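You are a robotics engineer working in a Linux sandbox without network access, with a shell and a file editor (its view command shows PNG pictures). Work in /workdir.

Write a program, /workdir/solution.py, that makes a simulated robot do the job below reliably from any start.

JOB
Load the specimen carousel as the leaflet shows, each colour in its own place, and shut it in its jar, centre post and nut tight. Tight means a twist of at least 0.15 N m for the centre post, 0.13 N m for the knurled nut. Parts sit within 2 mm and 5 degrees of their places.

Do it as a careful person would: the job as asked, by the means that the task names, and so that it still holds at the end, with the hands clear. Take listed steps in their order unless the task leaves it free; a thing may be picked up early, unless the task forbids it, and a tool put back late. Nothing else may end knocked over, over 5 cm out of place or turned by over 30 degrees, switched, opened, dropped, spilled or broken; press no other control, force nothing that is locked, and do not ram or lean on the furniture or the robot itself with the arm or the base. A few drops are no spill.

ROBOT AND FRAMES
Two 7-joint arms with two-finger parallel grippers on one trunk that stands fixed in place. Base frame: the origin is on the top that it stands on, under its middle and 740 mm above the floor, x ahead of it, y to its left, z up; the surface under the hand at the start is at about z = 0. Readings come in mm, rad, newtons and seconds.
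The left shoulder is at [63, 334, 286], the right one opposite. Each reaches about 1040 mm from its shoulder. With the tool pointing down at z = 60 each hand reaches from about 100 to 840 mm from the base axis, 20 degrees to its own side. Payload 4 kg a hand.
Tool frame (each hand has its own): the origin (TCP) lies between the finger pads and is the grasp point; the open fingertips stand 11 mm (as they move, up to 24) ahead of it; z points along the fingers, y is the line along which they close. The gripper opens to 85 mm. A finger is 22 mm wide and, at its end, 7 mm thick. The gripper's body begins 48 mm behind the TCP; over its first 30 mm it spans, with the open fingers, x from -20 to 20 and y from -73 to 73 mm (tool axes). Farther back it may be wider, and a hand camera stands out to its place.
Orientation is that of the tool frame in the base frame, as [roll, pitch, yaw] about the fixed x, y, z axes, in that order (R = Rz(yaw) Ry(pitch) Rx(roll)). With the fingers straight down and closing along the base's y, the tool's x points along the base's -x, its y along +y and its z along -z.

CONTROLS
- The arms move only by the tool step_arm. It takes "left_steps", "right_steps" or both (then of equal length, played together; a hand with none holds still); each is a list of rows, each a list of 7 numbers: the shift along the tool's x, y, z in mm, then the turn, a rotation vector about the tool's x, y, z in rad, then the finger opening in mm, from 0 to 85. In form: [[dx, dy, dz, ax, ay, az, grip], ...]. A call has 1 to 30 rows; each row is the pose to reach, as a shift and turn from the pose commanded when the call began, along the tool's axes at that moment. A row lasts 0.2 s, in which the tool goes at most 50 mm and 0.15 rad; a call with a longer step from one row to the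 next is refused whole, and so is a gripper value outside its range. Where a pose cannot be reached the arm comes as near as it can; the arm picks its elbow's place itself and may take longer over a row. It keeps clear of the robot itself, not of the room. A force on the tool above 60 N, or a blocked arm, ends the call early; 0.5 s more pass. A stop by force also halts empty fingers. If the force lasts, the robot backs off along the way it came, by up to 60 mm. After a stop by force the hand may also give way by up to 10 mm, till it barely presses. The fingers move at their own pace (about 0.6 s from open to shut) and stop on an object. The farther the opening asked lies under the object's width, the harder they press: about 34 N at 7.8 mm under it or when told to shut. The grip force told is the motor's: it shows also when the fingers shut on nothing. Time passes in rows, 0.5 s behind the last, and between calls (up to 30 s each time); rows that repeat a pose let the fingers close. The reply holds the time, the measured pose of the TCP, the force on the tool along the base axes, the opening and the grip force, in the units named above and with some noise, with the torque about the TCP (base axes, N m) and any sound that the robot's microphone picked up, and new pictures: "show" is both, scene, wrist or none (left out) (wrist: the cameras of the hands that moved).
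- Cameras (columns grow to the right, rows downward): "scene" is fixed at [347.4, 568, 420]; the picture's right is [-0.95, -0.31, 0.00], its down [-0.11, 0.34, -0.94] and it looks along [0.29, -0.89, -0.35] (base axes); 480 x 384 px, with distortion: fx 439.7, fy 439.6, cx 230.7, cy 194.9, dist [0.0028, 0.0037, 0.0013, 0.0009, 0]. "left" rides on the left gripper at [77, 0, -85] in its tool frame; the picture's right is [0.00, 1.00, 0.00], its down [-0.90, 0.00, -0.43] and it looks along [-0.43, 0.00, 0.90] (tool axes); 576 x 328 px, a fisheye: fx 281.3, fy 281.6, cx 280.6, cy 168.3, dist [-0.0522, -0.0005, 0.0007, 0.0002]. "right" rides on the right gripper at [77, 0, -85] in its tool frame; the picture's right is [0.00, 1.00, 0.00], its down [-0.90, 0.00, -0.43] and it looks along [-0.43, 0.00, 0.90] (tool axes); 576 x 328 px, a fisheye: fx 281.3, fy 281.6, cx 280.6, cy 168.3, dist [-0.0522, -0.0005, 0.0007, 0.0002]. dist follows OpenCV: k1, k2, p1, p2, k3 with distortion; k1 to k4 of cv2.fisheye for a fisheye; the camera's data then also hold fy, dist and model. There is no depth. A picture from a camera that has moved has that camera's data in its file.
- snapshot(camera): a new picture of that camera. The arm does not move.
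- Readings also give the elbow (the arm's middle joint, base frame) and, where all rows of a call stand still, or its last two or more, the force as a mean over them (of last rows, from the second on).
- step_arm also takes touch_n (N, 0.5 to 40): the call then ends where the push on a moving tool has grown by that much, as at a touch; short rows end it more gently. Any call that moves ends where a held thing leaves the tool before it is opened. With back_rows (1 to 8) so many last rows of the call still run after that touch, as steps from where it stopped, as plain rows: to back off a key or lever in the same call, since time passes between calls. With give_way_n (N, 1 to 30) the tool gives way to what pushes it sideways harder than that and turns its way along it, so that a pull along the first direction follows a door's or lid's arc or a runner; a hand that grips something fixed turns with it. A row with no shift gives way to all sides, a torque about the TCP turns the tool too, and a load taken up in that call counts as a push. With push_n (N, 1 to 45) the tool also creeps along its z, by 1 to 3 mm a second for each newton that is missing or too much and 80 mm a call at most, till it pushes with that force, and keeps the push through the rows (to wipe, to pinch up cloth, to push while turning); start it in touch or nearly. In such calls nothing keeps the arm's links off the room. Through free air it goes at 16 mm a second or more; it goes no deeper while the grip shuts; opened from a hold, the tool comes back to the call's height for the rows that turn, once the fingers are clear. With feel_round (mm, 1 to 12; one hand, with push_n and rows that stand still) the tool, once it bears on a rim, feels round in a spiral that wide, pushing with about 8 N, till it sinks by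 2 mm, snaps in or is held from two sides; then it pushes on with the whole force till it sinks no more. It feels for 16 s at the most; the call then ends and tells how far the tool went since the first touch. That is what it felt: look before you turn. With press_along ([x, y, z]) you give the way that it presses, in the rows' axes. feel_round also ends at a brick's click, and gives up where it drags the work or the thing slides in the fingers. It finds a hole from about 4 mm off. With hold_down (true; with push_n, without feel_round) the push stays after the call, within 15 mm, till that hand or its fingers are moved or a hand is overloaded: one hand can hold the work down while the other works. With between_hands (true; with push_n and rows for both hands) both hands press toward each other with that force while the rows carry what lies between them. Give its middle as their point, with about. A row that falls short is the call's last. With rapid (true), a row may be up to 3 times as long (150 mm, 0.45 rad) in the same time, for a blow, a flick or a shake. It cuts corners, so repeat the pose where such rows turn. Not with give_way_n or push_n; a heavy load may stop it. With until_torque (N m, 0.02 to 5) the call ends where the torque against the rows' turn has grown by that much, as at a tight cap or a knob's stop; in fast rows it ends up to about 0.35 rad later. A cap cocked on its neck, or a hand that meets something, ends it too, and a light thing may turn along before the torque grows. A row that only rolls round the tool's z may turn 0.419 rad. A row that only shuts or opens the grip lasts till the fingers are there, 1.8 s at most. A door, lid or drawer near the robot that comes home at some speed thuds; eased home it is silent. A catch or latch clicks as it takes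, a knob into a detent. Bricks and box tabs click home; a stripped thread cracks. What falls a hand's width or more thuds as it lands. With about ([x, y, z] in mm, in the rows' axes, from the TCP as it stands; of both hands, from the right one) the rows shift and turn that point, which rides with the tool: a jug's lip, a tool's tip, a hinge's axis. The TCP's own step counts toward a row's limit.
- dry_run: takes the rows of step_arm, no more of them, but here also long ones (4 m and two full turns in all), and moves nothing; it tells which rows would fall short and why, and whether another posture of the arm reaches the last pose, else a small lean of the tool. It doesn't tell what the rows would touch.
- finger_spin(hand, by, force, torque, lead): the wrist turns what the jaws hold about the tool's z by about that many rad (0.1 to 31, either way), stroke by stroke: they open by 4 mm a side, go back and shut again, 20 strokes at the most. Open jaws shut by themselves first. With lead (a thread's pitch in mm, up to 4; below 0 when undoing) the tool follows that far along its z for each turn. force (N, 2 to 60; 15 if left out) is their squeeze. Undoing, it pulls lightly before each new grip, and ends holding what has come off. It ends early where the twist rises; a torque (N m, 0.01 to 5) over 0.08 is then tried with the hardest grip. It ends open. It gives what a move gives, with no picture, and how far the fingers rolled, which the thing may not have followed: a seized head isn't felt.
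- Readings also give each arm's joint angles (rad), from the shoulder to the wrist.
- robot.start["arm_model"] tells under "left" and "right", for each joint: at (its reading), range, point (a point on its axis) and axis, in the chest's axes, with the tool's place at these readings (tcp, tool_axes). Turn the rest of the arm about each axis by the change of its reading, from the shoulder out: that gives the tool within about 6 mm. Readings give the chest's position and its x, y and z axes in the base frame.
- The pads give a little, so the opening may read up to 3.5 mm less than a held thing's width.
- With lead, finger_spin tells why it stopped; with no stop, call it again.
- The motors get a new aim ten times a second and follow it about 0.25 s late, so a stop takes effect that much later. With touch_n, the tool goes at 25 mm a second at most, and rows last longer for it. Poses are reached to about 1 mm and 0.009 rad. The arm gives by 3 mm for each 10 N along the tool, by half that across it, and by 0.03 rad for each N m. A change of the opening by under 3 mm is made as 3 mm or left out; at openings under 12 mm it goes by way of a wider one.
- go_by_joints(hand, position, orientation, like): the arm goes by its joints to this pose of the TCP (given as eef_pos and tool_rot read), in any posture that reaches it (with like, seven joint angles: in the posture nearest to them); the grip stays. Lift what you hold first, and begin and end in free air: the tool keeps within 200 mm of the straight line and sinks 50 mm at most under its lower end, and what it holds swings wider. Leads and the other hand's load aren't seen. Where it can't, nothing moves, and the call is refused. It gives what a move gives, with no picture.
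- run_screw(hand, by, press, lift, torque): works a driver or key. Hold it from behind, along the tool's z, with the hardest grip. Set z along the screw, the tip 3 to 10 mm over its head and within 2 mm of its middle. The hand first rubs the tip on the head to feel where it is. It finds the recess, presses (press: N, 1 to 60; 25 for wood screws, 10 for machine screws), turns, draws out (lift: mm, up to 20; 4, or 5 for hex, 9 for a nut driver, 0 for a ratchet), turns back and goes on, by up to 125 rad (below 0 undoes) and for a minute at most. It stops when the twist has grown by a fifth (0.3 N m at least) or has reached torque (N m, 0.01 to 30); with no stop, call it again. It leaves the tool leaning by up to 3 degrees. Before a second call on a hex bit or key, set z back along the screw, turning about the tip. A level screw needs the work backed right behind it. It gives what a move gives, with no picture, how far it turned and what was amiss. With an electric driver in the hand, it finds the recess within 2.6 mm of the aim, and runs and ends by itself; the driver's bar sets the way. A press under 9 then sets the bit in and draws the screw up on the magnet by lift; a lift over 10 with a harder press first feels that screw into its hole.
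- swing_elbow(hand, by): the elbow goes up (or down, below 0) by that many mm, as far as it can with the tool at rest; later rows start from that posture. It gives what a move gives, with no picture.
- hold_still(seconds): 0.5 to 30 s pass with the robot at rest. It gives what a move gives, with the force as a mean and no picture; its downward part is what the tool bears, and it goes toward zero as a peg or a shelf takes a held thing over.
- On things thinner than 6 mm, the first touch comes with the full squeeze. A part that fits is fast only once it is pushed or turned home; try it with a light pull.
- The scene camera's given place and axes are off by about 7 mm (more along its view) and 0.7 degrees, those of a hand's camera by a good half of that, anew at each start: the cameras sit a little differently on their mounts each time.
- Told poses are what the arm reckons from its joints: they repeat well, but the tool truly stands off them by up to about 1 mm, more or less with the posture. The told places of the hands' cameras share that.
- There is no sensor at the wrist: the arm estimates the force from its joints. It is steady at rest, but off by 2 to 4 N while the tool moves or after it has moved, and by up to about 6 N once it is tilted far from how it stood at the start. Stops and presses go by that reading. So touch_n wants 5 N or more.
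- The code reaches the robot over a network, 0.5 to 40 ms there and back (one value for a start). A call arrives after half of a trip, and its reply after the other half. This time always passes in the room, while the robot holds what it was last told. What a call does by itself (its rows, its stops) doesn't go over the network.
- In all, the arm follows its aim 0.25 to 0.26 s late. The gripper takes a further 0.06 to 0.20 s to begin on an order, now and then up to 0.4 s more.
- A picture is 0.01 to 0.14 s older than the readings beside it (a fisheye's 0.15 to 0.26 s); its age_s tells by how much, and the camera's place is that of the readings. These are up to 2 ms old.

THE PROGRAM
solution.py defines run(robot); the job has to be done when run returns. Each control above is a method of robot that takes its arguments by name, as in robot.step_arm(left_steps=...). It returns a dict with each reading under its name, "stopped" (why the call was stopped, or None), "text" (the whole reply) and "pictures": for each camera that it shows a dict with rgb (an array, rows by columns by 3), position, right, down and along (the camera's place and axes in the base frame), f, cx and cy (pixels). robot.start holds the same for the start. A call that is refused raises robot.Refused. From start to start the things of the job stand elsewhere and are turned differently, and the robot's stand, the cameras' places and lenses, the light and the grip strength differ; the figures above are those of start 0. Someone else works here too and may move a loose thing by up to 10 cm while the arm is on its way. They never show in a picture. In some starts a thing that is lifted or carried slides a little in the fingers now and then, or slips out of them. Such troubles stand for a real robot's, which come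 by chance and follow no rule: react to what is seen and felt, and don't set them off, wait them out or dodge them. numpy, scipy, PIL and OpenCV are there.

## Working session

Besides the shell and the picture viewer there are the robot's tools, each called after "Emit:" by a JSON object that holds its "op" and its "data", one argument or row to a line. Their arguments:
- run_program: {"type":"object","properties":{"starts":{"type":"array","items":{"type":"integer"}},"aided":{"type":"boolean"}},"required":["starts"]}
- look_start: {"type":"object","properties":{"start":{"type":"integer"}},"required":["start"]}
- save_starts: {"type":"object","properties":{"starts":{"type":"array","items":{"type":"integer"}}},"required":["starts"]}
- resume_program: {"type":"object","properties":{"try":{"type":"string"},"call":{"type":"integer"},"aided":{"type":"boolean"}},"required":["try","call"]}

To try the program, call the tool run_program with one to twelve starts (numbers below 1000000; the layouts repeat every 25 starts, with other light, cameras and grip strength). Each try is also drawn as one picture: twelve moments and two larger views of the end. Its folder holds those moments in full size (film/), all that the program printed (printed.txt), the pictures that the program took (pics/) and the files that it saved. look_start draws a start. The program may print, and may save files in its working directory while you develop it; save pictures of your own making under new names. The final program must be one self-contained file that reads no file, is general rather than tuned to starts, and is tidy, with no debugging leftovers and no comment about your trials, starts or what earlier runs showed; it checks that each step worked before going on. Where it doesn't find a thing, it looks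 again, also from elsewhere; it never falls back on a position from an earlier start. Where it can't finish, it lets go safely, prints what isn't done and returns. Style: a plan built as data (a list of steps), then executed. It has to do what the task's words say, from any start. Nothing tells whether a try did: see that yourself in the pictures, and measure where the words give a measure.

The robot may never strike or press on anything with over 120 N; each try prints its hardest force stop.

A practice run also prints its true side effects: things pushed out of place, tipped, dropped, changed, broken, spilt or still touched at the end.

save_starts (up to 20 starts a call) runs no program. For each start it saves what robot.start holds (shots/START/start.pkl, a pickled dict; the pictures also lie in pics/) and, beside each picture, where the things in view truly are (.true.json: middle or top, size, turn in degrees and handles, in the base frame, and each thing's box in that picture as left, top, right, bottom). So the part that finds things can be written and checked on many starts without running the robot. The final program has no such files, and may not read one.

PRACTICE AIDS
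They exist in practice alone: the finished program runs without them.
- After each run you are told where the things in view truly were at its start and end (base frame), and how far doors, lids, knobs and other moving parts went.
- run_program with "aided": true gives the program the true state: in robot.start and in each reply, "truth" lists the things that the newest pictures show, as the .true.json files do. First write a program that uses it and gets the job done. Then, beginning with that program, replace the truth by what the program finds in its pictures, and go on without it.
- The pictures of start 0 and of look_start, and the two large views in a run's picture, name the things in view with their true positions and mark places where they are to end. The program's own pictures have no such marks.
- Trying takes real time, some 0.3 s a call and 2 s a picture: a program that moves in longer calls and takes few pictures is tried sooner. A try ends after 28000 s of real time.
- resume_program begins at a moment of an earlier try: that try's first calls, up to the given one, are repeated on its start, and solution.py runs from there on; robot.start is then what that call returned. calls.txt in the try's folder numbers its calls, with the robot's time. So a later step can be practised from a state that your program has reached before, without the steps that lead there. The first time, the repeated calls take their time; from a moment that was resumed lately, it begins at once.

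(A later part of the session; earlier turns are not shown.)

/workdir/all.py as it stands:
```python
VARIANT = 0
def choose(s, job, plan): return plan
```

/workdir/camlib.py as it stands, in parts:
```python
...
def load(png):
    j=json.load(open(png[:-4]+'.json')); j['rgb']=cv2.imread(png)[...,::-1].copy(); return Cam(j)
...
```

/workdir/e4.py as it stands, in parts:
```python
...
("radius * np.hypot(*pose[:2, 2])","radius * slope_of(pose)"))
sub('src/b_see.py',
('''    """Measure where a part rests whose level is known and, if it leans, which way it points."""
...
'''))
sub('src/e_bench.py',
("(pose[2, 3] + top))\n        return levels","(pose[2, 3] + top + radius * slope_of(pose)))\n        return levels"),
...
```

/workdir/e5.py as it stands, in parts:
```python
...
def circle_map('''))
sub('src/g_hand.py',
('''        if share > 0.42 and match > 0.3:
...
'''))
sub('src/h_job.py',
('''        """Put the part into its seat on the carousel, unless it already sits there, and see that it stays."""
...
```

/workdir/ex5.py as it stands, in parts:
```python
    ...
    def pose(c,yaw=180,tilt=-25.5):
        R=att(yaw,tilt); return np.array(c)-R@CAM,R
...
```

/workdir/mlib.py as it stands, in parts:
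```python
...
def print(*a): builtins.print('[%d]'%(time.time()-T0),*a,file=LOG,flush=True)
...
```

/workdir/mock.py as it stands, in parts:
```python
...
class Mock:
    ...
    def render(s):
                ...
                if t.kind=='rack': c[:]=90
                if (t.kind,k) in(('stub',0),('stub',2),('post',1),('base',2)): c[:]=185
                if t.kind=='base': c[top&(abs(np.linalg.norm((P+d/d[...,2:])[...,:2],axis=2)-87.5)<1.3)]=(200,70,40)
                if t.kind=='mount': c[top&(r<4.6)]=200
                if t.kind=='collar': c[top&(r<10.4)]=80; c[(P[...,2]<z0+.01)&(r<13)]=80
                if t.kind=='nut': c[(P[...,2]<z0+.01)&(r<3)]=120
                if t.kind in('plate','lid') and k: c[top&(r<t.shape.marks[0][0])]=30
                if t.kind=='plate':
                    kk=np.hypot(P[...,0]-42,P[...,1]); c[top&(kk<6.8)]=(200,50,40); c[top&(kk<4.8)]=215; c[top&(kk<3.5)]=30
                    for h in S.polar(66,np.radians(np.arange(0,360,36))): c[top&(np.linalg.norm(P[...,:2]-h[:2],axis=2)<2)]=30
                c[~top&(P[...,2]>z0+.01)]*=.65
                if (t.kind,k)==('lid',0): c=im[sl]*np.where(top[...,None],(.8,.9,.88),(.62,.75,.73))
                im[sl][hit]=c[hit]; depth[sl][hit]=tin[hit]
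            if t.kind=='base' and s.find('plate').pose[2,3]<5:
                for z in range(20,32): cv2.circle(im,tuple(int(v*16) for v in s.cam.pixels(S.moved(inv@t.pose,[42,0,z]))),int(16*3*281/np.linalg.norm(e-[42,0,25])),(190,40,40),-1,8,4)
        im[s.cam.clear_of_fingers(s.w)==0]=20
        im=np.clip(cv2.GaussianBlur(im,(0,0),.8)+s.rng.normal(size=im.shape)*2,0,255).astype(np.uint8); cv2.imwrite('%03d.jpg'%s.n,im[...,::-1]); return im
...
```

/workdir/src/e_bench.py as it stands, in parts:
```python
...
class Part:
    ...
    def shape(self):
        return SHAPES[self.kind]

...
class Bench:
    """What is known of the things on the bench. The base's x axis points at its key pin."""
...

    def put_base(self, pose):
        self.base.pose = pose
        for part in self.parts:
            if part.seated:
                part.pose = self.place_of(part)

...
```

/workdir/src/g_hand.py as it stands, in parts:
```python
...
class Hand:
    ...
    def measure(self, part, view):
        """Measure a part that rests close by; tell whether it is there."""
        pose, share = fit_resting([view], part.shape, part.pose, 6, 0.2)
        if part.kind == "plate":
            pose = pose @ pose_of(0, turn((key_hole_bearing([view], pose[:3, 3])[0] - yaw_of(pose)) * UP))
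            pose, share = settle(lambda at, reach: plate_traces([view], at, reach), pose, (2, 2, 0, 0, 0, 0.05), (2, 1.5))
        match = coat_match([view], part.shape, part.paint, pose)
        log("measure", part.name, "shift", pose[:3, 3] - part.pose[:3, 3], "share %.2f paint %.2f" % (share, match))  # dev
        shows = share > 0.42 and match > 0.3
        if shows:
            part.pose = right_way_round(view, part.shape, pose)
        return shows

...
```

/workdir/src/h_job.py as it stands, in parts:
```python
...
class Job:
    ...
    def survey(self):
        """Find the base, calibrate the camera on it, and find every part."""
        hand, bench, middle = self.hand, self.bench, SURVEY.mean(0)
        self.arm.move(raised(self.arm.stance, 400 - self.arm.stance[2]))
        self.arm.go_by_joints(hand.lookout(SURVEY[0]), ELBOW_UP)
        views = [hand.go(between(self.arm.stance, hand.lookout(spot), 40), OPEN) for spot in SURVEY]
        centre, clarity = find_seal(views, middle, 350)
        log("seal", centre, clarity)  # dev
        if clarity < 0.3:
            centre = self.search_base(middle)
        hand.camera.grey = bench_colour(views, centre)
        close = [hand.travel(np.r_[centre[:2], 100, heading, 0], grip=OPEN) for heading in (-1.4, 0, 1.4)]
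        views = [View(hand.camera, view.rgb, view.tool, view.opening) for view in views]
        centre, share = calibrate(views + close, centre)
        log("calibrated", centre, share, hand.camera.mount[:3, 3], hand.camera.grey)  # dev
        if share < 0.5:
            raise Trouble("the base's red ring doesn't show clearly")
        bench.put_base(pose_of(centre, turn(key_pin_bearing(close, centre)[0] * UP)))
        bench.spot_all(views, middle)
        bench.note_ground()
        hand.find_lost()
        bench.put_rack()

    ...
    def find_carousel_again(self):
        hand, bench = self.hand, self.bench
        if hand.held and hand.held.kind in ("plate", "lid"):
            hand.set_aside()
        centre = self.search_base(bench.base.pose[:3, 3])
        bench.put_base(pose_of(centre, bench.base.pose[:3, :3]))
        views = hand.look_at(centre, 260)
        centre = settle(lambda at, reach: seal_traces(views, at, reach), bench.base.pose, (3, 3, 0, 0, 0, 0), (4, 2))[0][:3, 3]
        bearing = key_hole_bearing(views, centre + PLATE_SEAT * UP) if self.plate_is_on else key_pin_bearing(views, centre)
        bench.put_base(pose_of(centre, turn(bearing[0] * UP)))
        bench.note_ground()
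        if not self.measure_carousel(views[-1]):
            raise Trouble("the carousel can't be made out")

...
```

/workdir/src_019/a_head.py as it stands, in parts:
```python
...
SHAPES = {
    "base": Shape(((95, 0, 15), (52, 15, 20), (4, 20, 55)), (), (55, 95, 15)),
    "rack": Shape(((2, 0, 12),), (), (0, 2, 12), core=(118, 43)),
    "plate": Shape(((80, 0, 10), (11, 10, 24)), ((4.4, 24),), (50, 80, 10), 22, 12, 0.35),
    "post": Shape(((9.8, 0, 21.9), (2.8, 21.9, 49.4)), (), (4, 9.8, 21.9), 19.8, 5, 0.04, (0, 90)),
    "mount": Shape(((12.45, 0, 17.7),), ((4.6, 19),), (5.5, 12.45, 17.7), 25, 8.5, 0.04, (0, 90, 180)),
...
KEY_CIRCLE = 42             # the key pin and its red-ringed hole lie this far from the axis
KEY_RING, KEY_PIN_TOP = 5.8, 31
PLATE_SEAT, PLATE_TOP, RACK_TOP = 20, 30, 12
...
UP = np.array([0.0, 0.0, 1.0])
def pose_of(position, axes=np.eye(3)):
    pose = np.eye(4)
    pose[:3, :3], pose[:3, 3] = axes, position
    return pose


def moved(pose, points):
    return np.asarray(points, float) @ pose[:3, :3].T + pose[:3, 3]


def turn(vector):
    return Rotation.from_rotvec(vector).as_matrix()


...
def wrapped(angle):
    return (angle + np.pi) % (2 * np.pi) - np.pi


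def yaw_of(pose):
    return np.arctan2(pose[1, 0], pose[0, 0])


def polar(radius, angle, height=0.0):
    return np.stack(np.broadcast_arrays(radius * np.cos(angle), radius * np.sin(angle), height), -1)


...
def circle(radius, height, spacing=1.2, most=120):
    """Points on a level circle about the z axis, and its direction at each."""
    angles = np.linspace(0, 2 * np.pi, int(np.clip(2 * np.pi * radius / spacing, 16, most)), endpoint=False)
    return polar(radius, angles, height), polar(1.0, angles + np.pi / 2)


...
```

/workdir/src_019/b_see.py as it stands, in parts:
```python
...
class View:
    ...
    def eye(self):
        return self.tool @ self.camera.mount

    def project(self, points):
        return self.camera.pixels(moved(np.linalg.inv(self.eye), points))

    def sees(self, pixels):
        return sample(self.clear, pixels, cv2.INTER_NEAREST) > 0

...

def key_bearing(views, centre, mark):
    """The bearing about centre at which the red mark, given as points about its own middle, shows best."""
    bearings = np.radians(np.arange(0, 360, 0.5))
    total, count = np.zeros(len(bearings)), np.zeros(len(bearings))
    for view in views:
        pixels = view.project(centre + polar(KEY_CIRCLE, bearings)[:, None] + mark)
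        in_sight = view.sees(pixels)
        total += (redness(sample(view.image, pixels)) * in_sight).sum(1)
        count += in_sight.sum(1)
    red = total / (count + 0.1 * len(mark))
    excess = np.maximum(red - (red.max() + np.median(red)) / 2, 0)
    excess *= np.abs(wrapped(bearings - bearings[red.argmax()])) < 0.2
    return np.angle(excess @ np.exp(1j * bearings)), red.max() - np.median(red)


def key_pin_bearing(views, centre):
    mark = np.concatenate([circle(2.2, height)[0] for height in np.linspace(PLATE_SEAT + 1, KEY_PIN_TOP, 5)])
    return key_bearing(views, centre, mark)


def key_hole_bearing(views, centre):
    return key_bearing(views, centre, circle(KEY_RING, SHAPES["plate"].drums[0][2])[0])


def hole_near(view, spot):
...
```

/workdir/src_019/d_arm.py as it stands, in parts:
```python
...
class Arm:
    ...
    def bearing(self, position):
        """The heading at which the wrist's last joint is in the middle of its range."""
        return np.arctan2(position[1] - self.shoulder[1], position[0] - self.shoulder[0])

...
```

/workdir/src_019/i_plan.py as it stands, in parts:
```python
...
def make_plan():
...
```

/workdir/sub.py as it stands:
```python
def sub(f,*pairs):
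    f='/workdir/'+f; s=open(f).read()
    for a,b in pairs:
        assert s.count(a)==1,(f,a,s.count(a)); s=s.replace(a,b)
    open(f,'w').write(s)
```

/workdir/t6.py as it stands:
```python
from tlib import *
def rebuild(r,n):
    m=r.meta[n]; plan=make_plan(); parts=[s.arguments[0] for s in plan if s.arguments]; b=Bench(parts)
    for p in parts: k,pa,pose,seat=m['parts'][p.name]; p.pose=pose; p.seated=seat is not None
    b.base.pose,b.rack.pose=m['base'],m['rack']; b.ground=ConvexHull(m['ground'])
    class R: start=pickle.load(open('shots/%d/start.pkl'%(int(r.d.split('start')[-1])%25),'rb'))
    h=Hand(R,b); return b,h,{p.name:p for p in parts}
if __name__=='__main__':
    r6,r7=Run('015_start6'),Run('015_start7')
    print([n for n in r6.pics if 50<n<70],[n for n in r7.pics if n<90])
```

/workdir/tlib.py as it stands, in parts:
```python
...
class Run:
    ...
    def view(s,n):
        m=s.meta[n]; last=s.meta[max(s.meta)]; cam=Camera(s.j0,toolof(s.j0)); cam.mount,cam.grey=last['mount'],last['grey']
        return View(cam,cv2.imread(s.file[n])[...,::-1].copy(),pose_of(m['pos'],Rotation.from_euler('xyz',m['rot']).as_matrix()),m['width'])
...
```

```bash
cd /workdir; grep -v seems /tmp/l.txt | grep -B7 -A3 "#299 " | cut -c1-120; echo ...; grep -v seems /tmp/l.txt | awk '/#45 step/{f=1} f' | head -24 | cut -c1-130
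```

```text
[146]   #294 step[7] p=[620.9, -144.4, 137.0] r[-0.445, 0.0] w=15.0/0
[147] close 0.40 [ 649. -198.   15.] -0.00
[147]   #295 step[6] p=[573.1, -109.2, 80.8] r[-0.445, -0.0] w=15.0/0
[147]   #296 step[6] p=[573.1, -13.6, 80.8] r[-0.445, 0.0] w=15.0/0
[148] close 0.24 [610. -58.  11.] -0.04
[149]   #297 step[9] p=[547.1, -182.0, 139.6] r[-0.445, -0.0] w=15.0/0
[149]   #298 step[7] p=[547.1, -57.0, 139.6] r[-0.445, 0.0] w=15.0/0
[153]   #299 step[8] p=[610.2, -239.7, 113.7] r[-0.445, -0.0] w=15.0/0
[153]   #300 step[6] p=[610.2, -142.5, 113.7] r[-0.445, 0.0] w=15.0/0
[155] close 0.44 [ 648. -197.   15.] -0.01
[156]   #301 step[10] p=[425.2, 31.2, 80.8] r[-0.445, -0.0] w=15.0/0
...
[22]   #45 step[18] p=[566.4, -245.6, 79.8] r[0.0, -0.348] w=24.5/0
[23] hold black mount [-0.04  0.   32.7 ] shift [-0.01 -0.01 -0.  ] 0.80 free [-0.1  -0.01  0.08] [ 0.   -0.22 -0.  ] 0.82
[23] carousel [ 590.05 -270.     -0.06] 74.2 shift [-0.01  0.01 -0.12] share 0.79
[23] hole None
[23]   #46 step[11] p=[566.4, -245.6, 62.7] r[0.0, -0.348] w=24.5/0
[23] lower black mount [-0.01  0.03  6.06] comp [-0.   -0.03]
[23]   #47 step[8] p=[566.4, -245.6, 62.7] r[0.0, -0.348] w=24.5/0
[23]   #48 step[1] p=[566.4, -245.6, 66.2] r[0.0, -0.348] w=24.5/0
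[23] pressed [-0.01  0.03  9.56]
[23]   #49 step[8] p=[566.4, -245.6, 66.2] r[0.0, -0.348] w=24.5/0
[23]   #50 step[1] p=[566.4, -245.6, 69.7] r[0.0, -0.348] w=24.5/0
[23] felt [-0.01  0.03 13.06]
[23] TROUBLE the black mount didn't go in
[23] === STEP put the black mount in its place
[23]   #51 step[2] p=[566.4, -245.6, 99.7] r[0.0, -0.348] w=24.5/0
[23]   #52 step[7] p=[566.4, -245.6, 83.1] r[0.0, -0.348] w=24.5/0
[23] hold black mount [-0.04 -0.01 32.7 ] shift [-0.01  0.03  0.  ] 0.82 free [-0.25  0.03  0.43] [-0.    0.11 -0.  ] 0.83
[23] carousel [ 590.   -269.97   -0.  ] 74.1 shift [-0.05  0.03  0.06] share 0.78
[23] hole None
[23]   #53 step[11] p=[566.4, -245.6, 62.7] r[0.0, -0.348] w=24.5/0
[23] lower black mount [ 0.01 -0.04  6.  ] comp [0. 0.]
[23]   #54 step[8] p=[566.4, -245.6, 62.7] r[0.0, -0.348] w=24.5/0
[23]   #55 step[1] p=[566.4, -245.6, 66.2] r[0.0, -0.348] w=24.5/0
[23] pressed [ 0.01 -0.04  9.5 ]
```

```bash
cd /workdir; grep -v seems /tmp/l.txt | awk '/#15 step/{f=1} f' | head -22 | cut -c1-120; echo ...; awk '/STEP screw the knurled/{f=1} f' /tmp/l.txt | grep -E "grasp|TROUBLE|carousel|measure|aside" | cut -c1-120 | head; python3 - <<'E'
import pickle,numpy as np
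np.set_printoptions(precision=1,suppress=True)
m=pickle.load(open('/tmp/mock/fullmoves/meta.pkl','rb'))
for n in (232,290,298,299,307):
    print(n,m[n]['pos'],m[n]['base'][:3,3],[ (k,None if v[2] is None else v[2][:3,3]) for k,v in m[n]['parts'].items() if k in('lid','centre post')])
E
```

```text
[16]   #15 step[17] p=[500.9, -326.0, 107.3] r[0.0, 0.304] w=21.6/0
[16] hold plate [ 0.02 -0.   36.3 ] shift [-0.02  0.02  0.  ] 0.89 free [-0.01  0.03 -0.05] [-0.   -0.02 -0.  ] 0.89
[16] yaw in hand 0.0
[16] carousel [ 520.01 -320.01    0.04] 45.8 shift [ 0.01 -0.03  0.04] share 1.00
[16] hole None
[16]   #16 step[26] p=[520.0, -320.0, 56.3] r[0.0, 0.304] w=21.6/0
[16] lower plate [ 0.   -0.01 -0.04] comp [0.   0.02]
[16]   #17 step[1] p=[520.0, -320.0, 56.3] r[0.0, 0.304] w=30.1/0
[16]   #18 step[4] p=[520.0, -320.0, 101.3] r[0.0, 0.304] w=30.1/0
[16] left plate [ 1.9  -0.03  0.  ] share 0.09
[16]   #19 step[8] p=[487.1, -319.5, 169.6] r[-0.445, 0.0] w=85.0/0
[16]   #20 step[5] p=[557.1, -334.5, 149.6] r[-0.445, 0.0] w=15.0/0
[16]   #21 step[7] p=[557.1, -204.5, 149.6] r[-0.445, 0.0] w=15.0/0
[16] carousel [ 589.93 -270.28    0.66] 74.2 shift [-0.14 -0.27  0.66] share 0.83
[17]   #22 step[8] p=[489.0, -382.0, 139.5] r[-0.445, 0.0] w=15.0/0
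[17]   #23 step[7] p=[489.0, -257.0, 139.5] r[-0.445, 0.0] w=15.0/0
[20]   #24 step[7] p=[557.0, -322.0, 99.2] r[-0.425, 0.0] w=15.0/0
[20]   #25 step[6] p=[559.2, -217.2, 98.5] r[-0.445, -0.0] w=15.0/0
[21] close 0.79 [ 590. -270.   21.] 1.00
[21] === STEP screw the centre post tight
[21] grasp centre post [ 724.71 -279.62   29.39    0.08    0.  ] width 19.8 opening 31.8
[21]   #26 step[8] p=[724.7, -279.6, 74.4] r[-0.0, 0.083] w=31.8/0
...
[59] TROUBLE there is no room to take the knurled nut
[98] TROUBLE there is no room to take the knurled nut
[119] grasp knurled nut [ 662.69 -196.33   46.85    0.77   -0.21] width 32.0 opening 44.0
[119] measure knurled nut shift [ 1.52 -4.93  0.  ] share 0.27 paint 1.00
[139] grasp knurled nut [ 662.21 -195.43   46.79    0.78   -0.21] width 32.0 opening 44.0
[140] measure knurled nut shift [ 0.58 -5.19  0.  ] share 0.34 paint 1.00
[141] aside knurled nut [ 652.48 -138.75   31.49    1.35   -0.21] rest 1.57
[176] TROUBLE there is no room to take the knurled nut
[213] TROUBLE there is no room to take the knurled nut
[248] TROUBLE there is no room to take the knurled nut
232 [612.1, -240.2, 110.1] [ 590.  -270.     0.2] [('centre post', array([ 590. , -270. ,   44.2])), ('lid', array([ 590. , -270. ,   16.2]))]
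290 [652.5, -137.5, 105.8] [ 590.  -270.     0.2] [('centre post', array([ 590. , -270. ,   44.2])), ('lid', array([ 590. , -270. ,   16.2]))]
298 [547.1, -57.0, 139.6] [ 590.  -270.     0.2] [('centre post', array([ 590. , -270. ,   44.2])), ('lid', array([ 590. , -270. ,   16.2]))]
299 [610.2, -239.7, 113.7] [ 590.  -270.     0.2] [('centre post', array([ 590. , -270. ,   44.2])), ('lid', array([ 590. , -270. ,   16.2]))]
307 [652.5, -249.6, 106.9] [ 590.  -270.     0.2] [('centre post', array([ 590. , -270. ,   44.2])), ('lid', array([ 590. , -270. ,   16.2]))]
```

```bash
cd /workdir; cat > t29.py <<'E'
from t6 import *
import os
out={True:[],False:[]}
for d in sorted(glob.glob('runs/01[6789]_*')):
    if not os.path.exists(d+'/pics/000_right.png'): continue
    r=Run(d.split('/')[1]); cnt=0
    def test(ns,m,on):
        V=[r.view(n) for n in ns]; c=m['base'][:3,3]*(1,1,0); y=yaw_of(m['base'])
        p,h=key_pin_bearing(V,c),key_hole_bearing(V,c+20*UP)
        out[on].append((np.degrees(wrapped(p[0]-y)),p[1],np.degrees(wrapped(h[0]-y)),h[1]))
    first=min(n for n in r.meta if r.meta[n]['base'] is not None); P=[n for n in r.pics if n<first]
    test(P[-3:-1],r.meta[first],False); test(P[-7:-5],r.meta[first],False)
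    for a,b in zip(r.pics,r.pics[1:]):
        m=r.meta[b]
        if b==a+1 and cnt<3 and abs(m['width']-15)<1 and abs(r.meta[a]['width']-15)<1 and m['base'] is not None and m['parts']['lid'][3] is None:
            mid=(r.view(a).eye[:3,3]+r.view(b).eye[:3,3])/2
            if np.linalg.norm((mid-m['base'][:3,3])[:2])<50 and abs(r.meta[a]['pos'][2]-m['pos'][2])<12:
                test((a,b),m,m['parts']['plate'][3] is not None); cnt+=1
for on,v in out.items():
    v=np.array(v); pick=np.where(v[:,1]>v[:,3],v[:,0],v[:,2]); q=lambda x:np.percentile(x,[0,5,50,95,100]).round(2)
    print('plate on' if on else 'bare',len(v)); print('  pin err',q(abs(v[:,0])),'clarity',q(v[:,1])); print('  hole err',q(abs(v[:,2])),'clarity',q(v[:,3])); print('  picked err',q(abs(pick)),'hole picked',(v[:,3]>v[:,1]).mean().round(2))
E
python3 t29.py
```

```text
plate on 50
  pin err [0.01 0.06 0.54 1.86 2.4 ] clarity [0.2  0.25 0.3  0.35 0.36]
  hole err [ 0.05  0.14  0.72 58.19 59.24] clarity [0.13 0.16 0.2  0.27 0.31]
  picked err [0.01 0.06 0.54 1.86 2.4 ] hole picked 0.0
bare 99
  pin err [0.03 0.08 0.4  1.93 2.41] clarity [0.2  0.23 0.34 0.41 0.42]
  hole err [0.09 0.85 4.49 6.11 6.26] clarity [0.08 0.1  0.12 0.14 0.14]
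  picked err [0.03 0.08 0.4  1.93 2.41] hole picked 0.0
```

```bash
cd /workdir; cat > e6.py <<'E'
from sub import sub
sub('src/b_see.py',
('''def key_bearing(views, centre, mark):
    """The bearing about centre at which the red mark, given as points about its own middle, shows best."""
    bearings = np.radians(np.arange(0, 360, 0.5))
    total, count = np.zeros(len(bearings)), np.zeros(len(bearings))
    for view in views:
        pixels = view.project(centre + polar(KEY_CIRCLE, bearings)[:, None] + mark)
''','''def red_bearing(views, centre, marks):
    """The turn about centre under which the marks, which are points on red things, lie best on the pictures' red."""
    bearings = np.radians(np.arange(0, 360, 0.5))
    points = centre + marks @ turn(-bearings[:, None] * UP)
    total, count = np.zeros(len(bearings)), np.zeros(len(bearings))
    for view in views:
        pixels = view.project(points)
'''),
('0.1 * len(mark))','0.1 * len(marks))'),
('''    return np.angle(excess @ np.exp(1j * bearings)), red.max() - np.median(red)


def key_pin_bearing(views, centre):
    mark = np.concatenate([circle(2.2, height)[0] for height in np.linspace(PLATE_SEAT + 1, KEY_PIN_TOP, 5)])
    return key_bearing(views, centre, mark)


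def key_hole_bearing(views, centre):
    return key_bearing(views, centre, circle(KEY_RING, SHAPES["plate"].drums[0][2])[0])
''','''    return np.angle(excess @ np.exp(1j * bearings))


def key_pin_bearing(views, centre, red_faces=()):
    """The bearing of the base's key pin, which also shows through the plate. Red parts on the plate count with it."""
    pin = [circle(2.2, height)[0] + (KEY_CIRCLE, 0, 0) for height in np.linspace(PLATE_SEAT + 1, KEY_PIN_TOP, 5)]
    return red_bearing(views, centre, np.concatenate([*pin, *red_faces]))


def key_hole_bearing(views, centre):
    return red_bearing(views, centre, circle(KEY_RING, SHAPES["plate"].drums[0][2])[0] + (KEY_CIRCLE, 0, 0))
'''))
sub('src/g_hand.py',('key_hole_bearing([view], pose[:3, 3])[0] -','key_hole_bearing([view], pose[:3, 3]) -'))
sub('src/h_job.py',('key_pin_bearing(close, centre)[0] * UP','key_pin_bearing(close, centre) * UP'),
('''        bearing = key_hole_bearing(views, centre + PLATE_SEAT * UP) if self.plate_is_on else key_pin_bearing(views, centre)
        bench.put_base(pose_of(centre, turn(bearing[0] * UP)))
''','''        bench.put_base(pose_of(centre, turn(key_pin_bearing(views, centre, bench.red_faces()) * UP)))
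'''))
sub('src/e_bench.py',('''    def put_base(self, pose):''','''    def red_faces(self):
        """Points on the faces of the red parts that are in their seats, in the frame of the carousel's base."""
        reds = [part for part in self.parts if part.seated and part.paint == "red"]
        return [moved(part.seat, circle(np.mean(part.shape.face[:2]), part.shape.face[2], 0.7)[0]) for part in reds]

    def put_base(self, pose):'''))
sub('mock.py',("c[top&(kk<3.5)]=30","c[top&(kk<3.5)]=30; c[top&(kk<3)&(t.pose[2,3]>15)]=(200,50,40)"))
E
python3 e6.py; cat > t29.py <<'E'
from t6 import *
import os,collections
out=collections.defaultdict(list)
for d in sorted(glob.glob('runs/01[56789]_*')):
    if not os.path.exists(d+'/pics/000_right.png'): continue
    r=Run(d.split('/')[1]); cnt=collections.Counter(); P={p.name:p for p in (s.arguments[0] for s in make_plan() if s.arguments)}
    for a,b in zip(r.pics,r.pics[1:]):
        m=r.meta[b]
        if m['base'] is None: continue
        on=lambda n:m['parts'][n][3] is not None
        state=next((n for n in ('lid','red stub',"red mount's collar",'red mount','plate') if on(n)),'bare')
        pair=b==a+1 and abs(m['width']-15)<1 and abs(r.meta[a]['width']-15)<1 and abs(r.meta[a]['pos'][2]-m['pos'][2])<12
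        V=[r.view(a),r.view(b)] if pair else [r.view(b)]
        if not pair and (m['held'] or state not in('red mount','lid')): continue
        mid=np.mean([v.eye[:3,3] for v in V],0); key=state+(' pair' if pair else ' single')
        c=m['base'][:3,3]*(1,1,0)
        if cnt[key]<2 and np.linalg.norm((mid-c)[:2])<(60 if pair else 130) and V[-1].sees(V[-1].project(moved(m['base'],[[42,0,31]])))[0]:
            cnt[key]+=1
            for n,p in P.items(): p.seated=on(n)
            y=yaw_of(m['base']); out[key].append([np.degrees(abs(wrapped(key_pin_bearing(V,c,f)-y))) for f in ((),Bench(list(P.values())).red_faces())])
for k,v in sorted(out.items()):
    v=np.array(v); q=lambda x:np.percentile(x,[50,90,100]).round(1); print(k,len(v),'pin only',q(v[:,0]),'with reds',q(v[:,1]))
E
python3 t29.py
```

```text
bare pair 6 pin only [0.3 0.5 0.6] with reds [0.3 0.5 0.6]
lid pair 10 pin only [ 0.9  7.4 51.5] with reds [0.5 2.2 2.5]
lid single 65 pin only [45.8 67.8 70.8] with reds [ 1.1  3.4 71.2]
plate pair 30 pin only [0.7 1.8 2.6] with reds [0.7 1.8 2.6]
red mount pair 6 pin only [0.5 0.7 0.7] with reds [0.5 1.  1.2]
red mount single 79 pin only [ 1.6 53.8 61.9] with reds [0.7 1.3 3.9]
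red mount's collar pair 14 pin only [0.8 1.7 2.4] with reds [0.7 1.7 2. ]
red stub pair 13 pin only [0.5 1.4 1.6] with reds [0.7 1.  1.4]
```

```bash
cd /workdir && cat build.sh && ./build.sh all.py && wc -l solution.py src/*.py && (OMP_NUM_THREADS=1 timeout 500 python3 -u mock.py 7 moves > /tmp/m7.txt 2>&1 &  OMP_NUM_THREADS=1 timeout 500 python3 -u mock.py 3 none > /tmp/m3.txt 2>&1; wait; uniq -c /tmp/m7.txt | tail -15 | cut -c1-200; echo ----; uniq -c /tmp/m3.txt | tail -15 | cut -c1-200)
```

```text
#!/bin/bash
# ./build.sh        -> development solution.py ; ./build.sh final -> tidy solution.py
cd /workdir
if [ "$1" = final ]; then cat src/[a-y]_*.py | grep -v '# dev$' > solution.py
else (cat src/[a-y]_*.py dev.py; echo "LAYOUTS = $(cat layouts.txt)"; cat ${1:-choose.py}) > solution.py; fi
python3 -m py_compile solution.py && python3 -m pyflakes solution.py 2>/dev/null; wc -l solution.py
1889 solution.py
  1889 solution.py
   233 src/a_head.py
   317 src/b_see.py
   149 src/c_find.py
   254 src/d_arm.py
   216 src/e_bench.py
    71 src/f_grasp.py
   330 src/g_hand.py
   203 src/h_job.py
    69 src/i_plan.py
  3731 total
      1 MOCK shove base (70, 50)
      1 MOCK shove rack (40, 60)
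      1 The carousel is loaded and shut in its jar.
      1 swings 0 room 170 calls 100 time 212
      1 plate 0.0; centre post 142.0; black mount 284.7; red mount 145.3; green mount 316.7; black mount's collar 323.1; red mount's collar 264.6; green mount's collar 297.7; yellow stub 1.2; black st
      1 real 42
----
      1 The carousel is loaded and shut in its jar.
      1 swings 1 room 39 calls 188 time 732
      1 plate 0.0; centre post 0.0; black mount 0.0; red mount 0.0; green mount 0.1; black mount's collar 0.1; red mount's collar 0.1; green mount's collar 0.1; yellow stub 1.5; black stub 1.3; orange
      1 real 45
```

```bash
cd /workdir && cat /tmp/m7.txt | cut -c1-900; echo; cat /tmp/m3.txt | cut -c1-900; grep -n "moves" mock.py
```

```text
MOCK shove base (70, 50)
MOCK shove rack (40, 60)
The carousel is loaded and shut in its jar.
swings 0 room 170 calls 100 time 212
plate 0.0; centre post 142.0; black mount 284.7; red mount 145.3; green mount 316.7; black mount's collar 323.1; red mount's collar 264.6; green mount's collar 297.7; yellow stub 1.2; black stub 1.2; orange stub 1.2; blue stub 1.3; white stub 1.3; red stub 1.3; teal stub 1.3; pink stub 1.2; green stub 1.2; purple stub 1.1; lid 340.4; knurled nut 123.4; 
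real 42

The carousel is loaded and shut in its jar.
swings 1 room 39 calls 188 time 732
plate 0.0; centre post 0.0; black mount 0.0; red mount 0.0; green mount 0.1; black mount's collar 0.1; red mount's collar 0.1; green mount's collar 0.1; yellow stub 1.5; black stub 1.3; orange stub 1.4; blue stub 1.4; white stub 1.2; red stub 1.5; teal stub 1.4; pink stub 1.2; green stub 1.3; purple stub 1.1; lid 0.0; knurled nut 0.1; 
real 45
178: 'moves':({17:shove('base',None,(70,50),.4),42:shove('rack',None,(40,60),.3)},('plate','stub')),
181:SCEN['fullmoves']=(SCEN['moves'][0],None)
```

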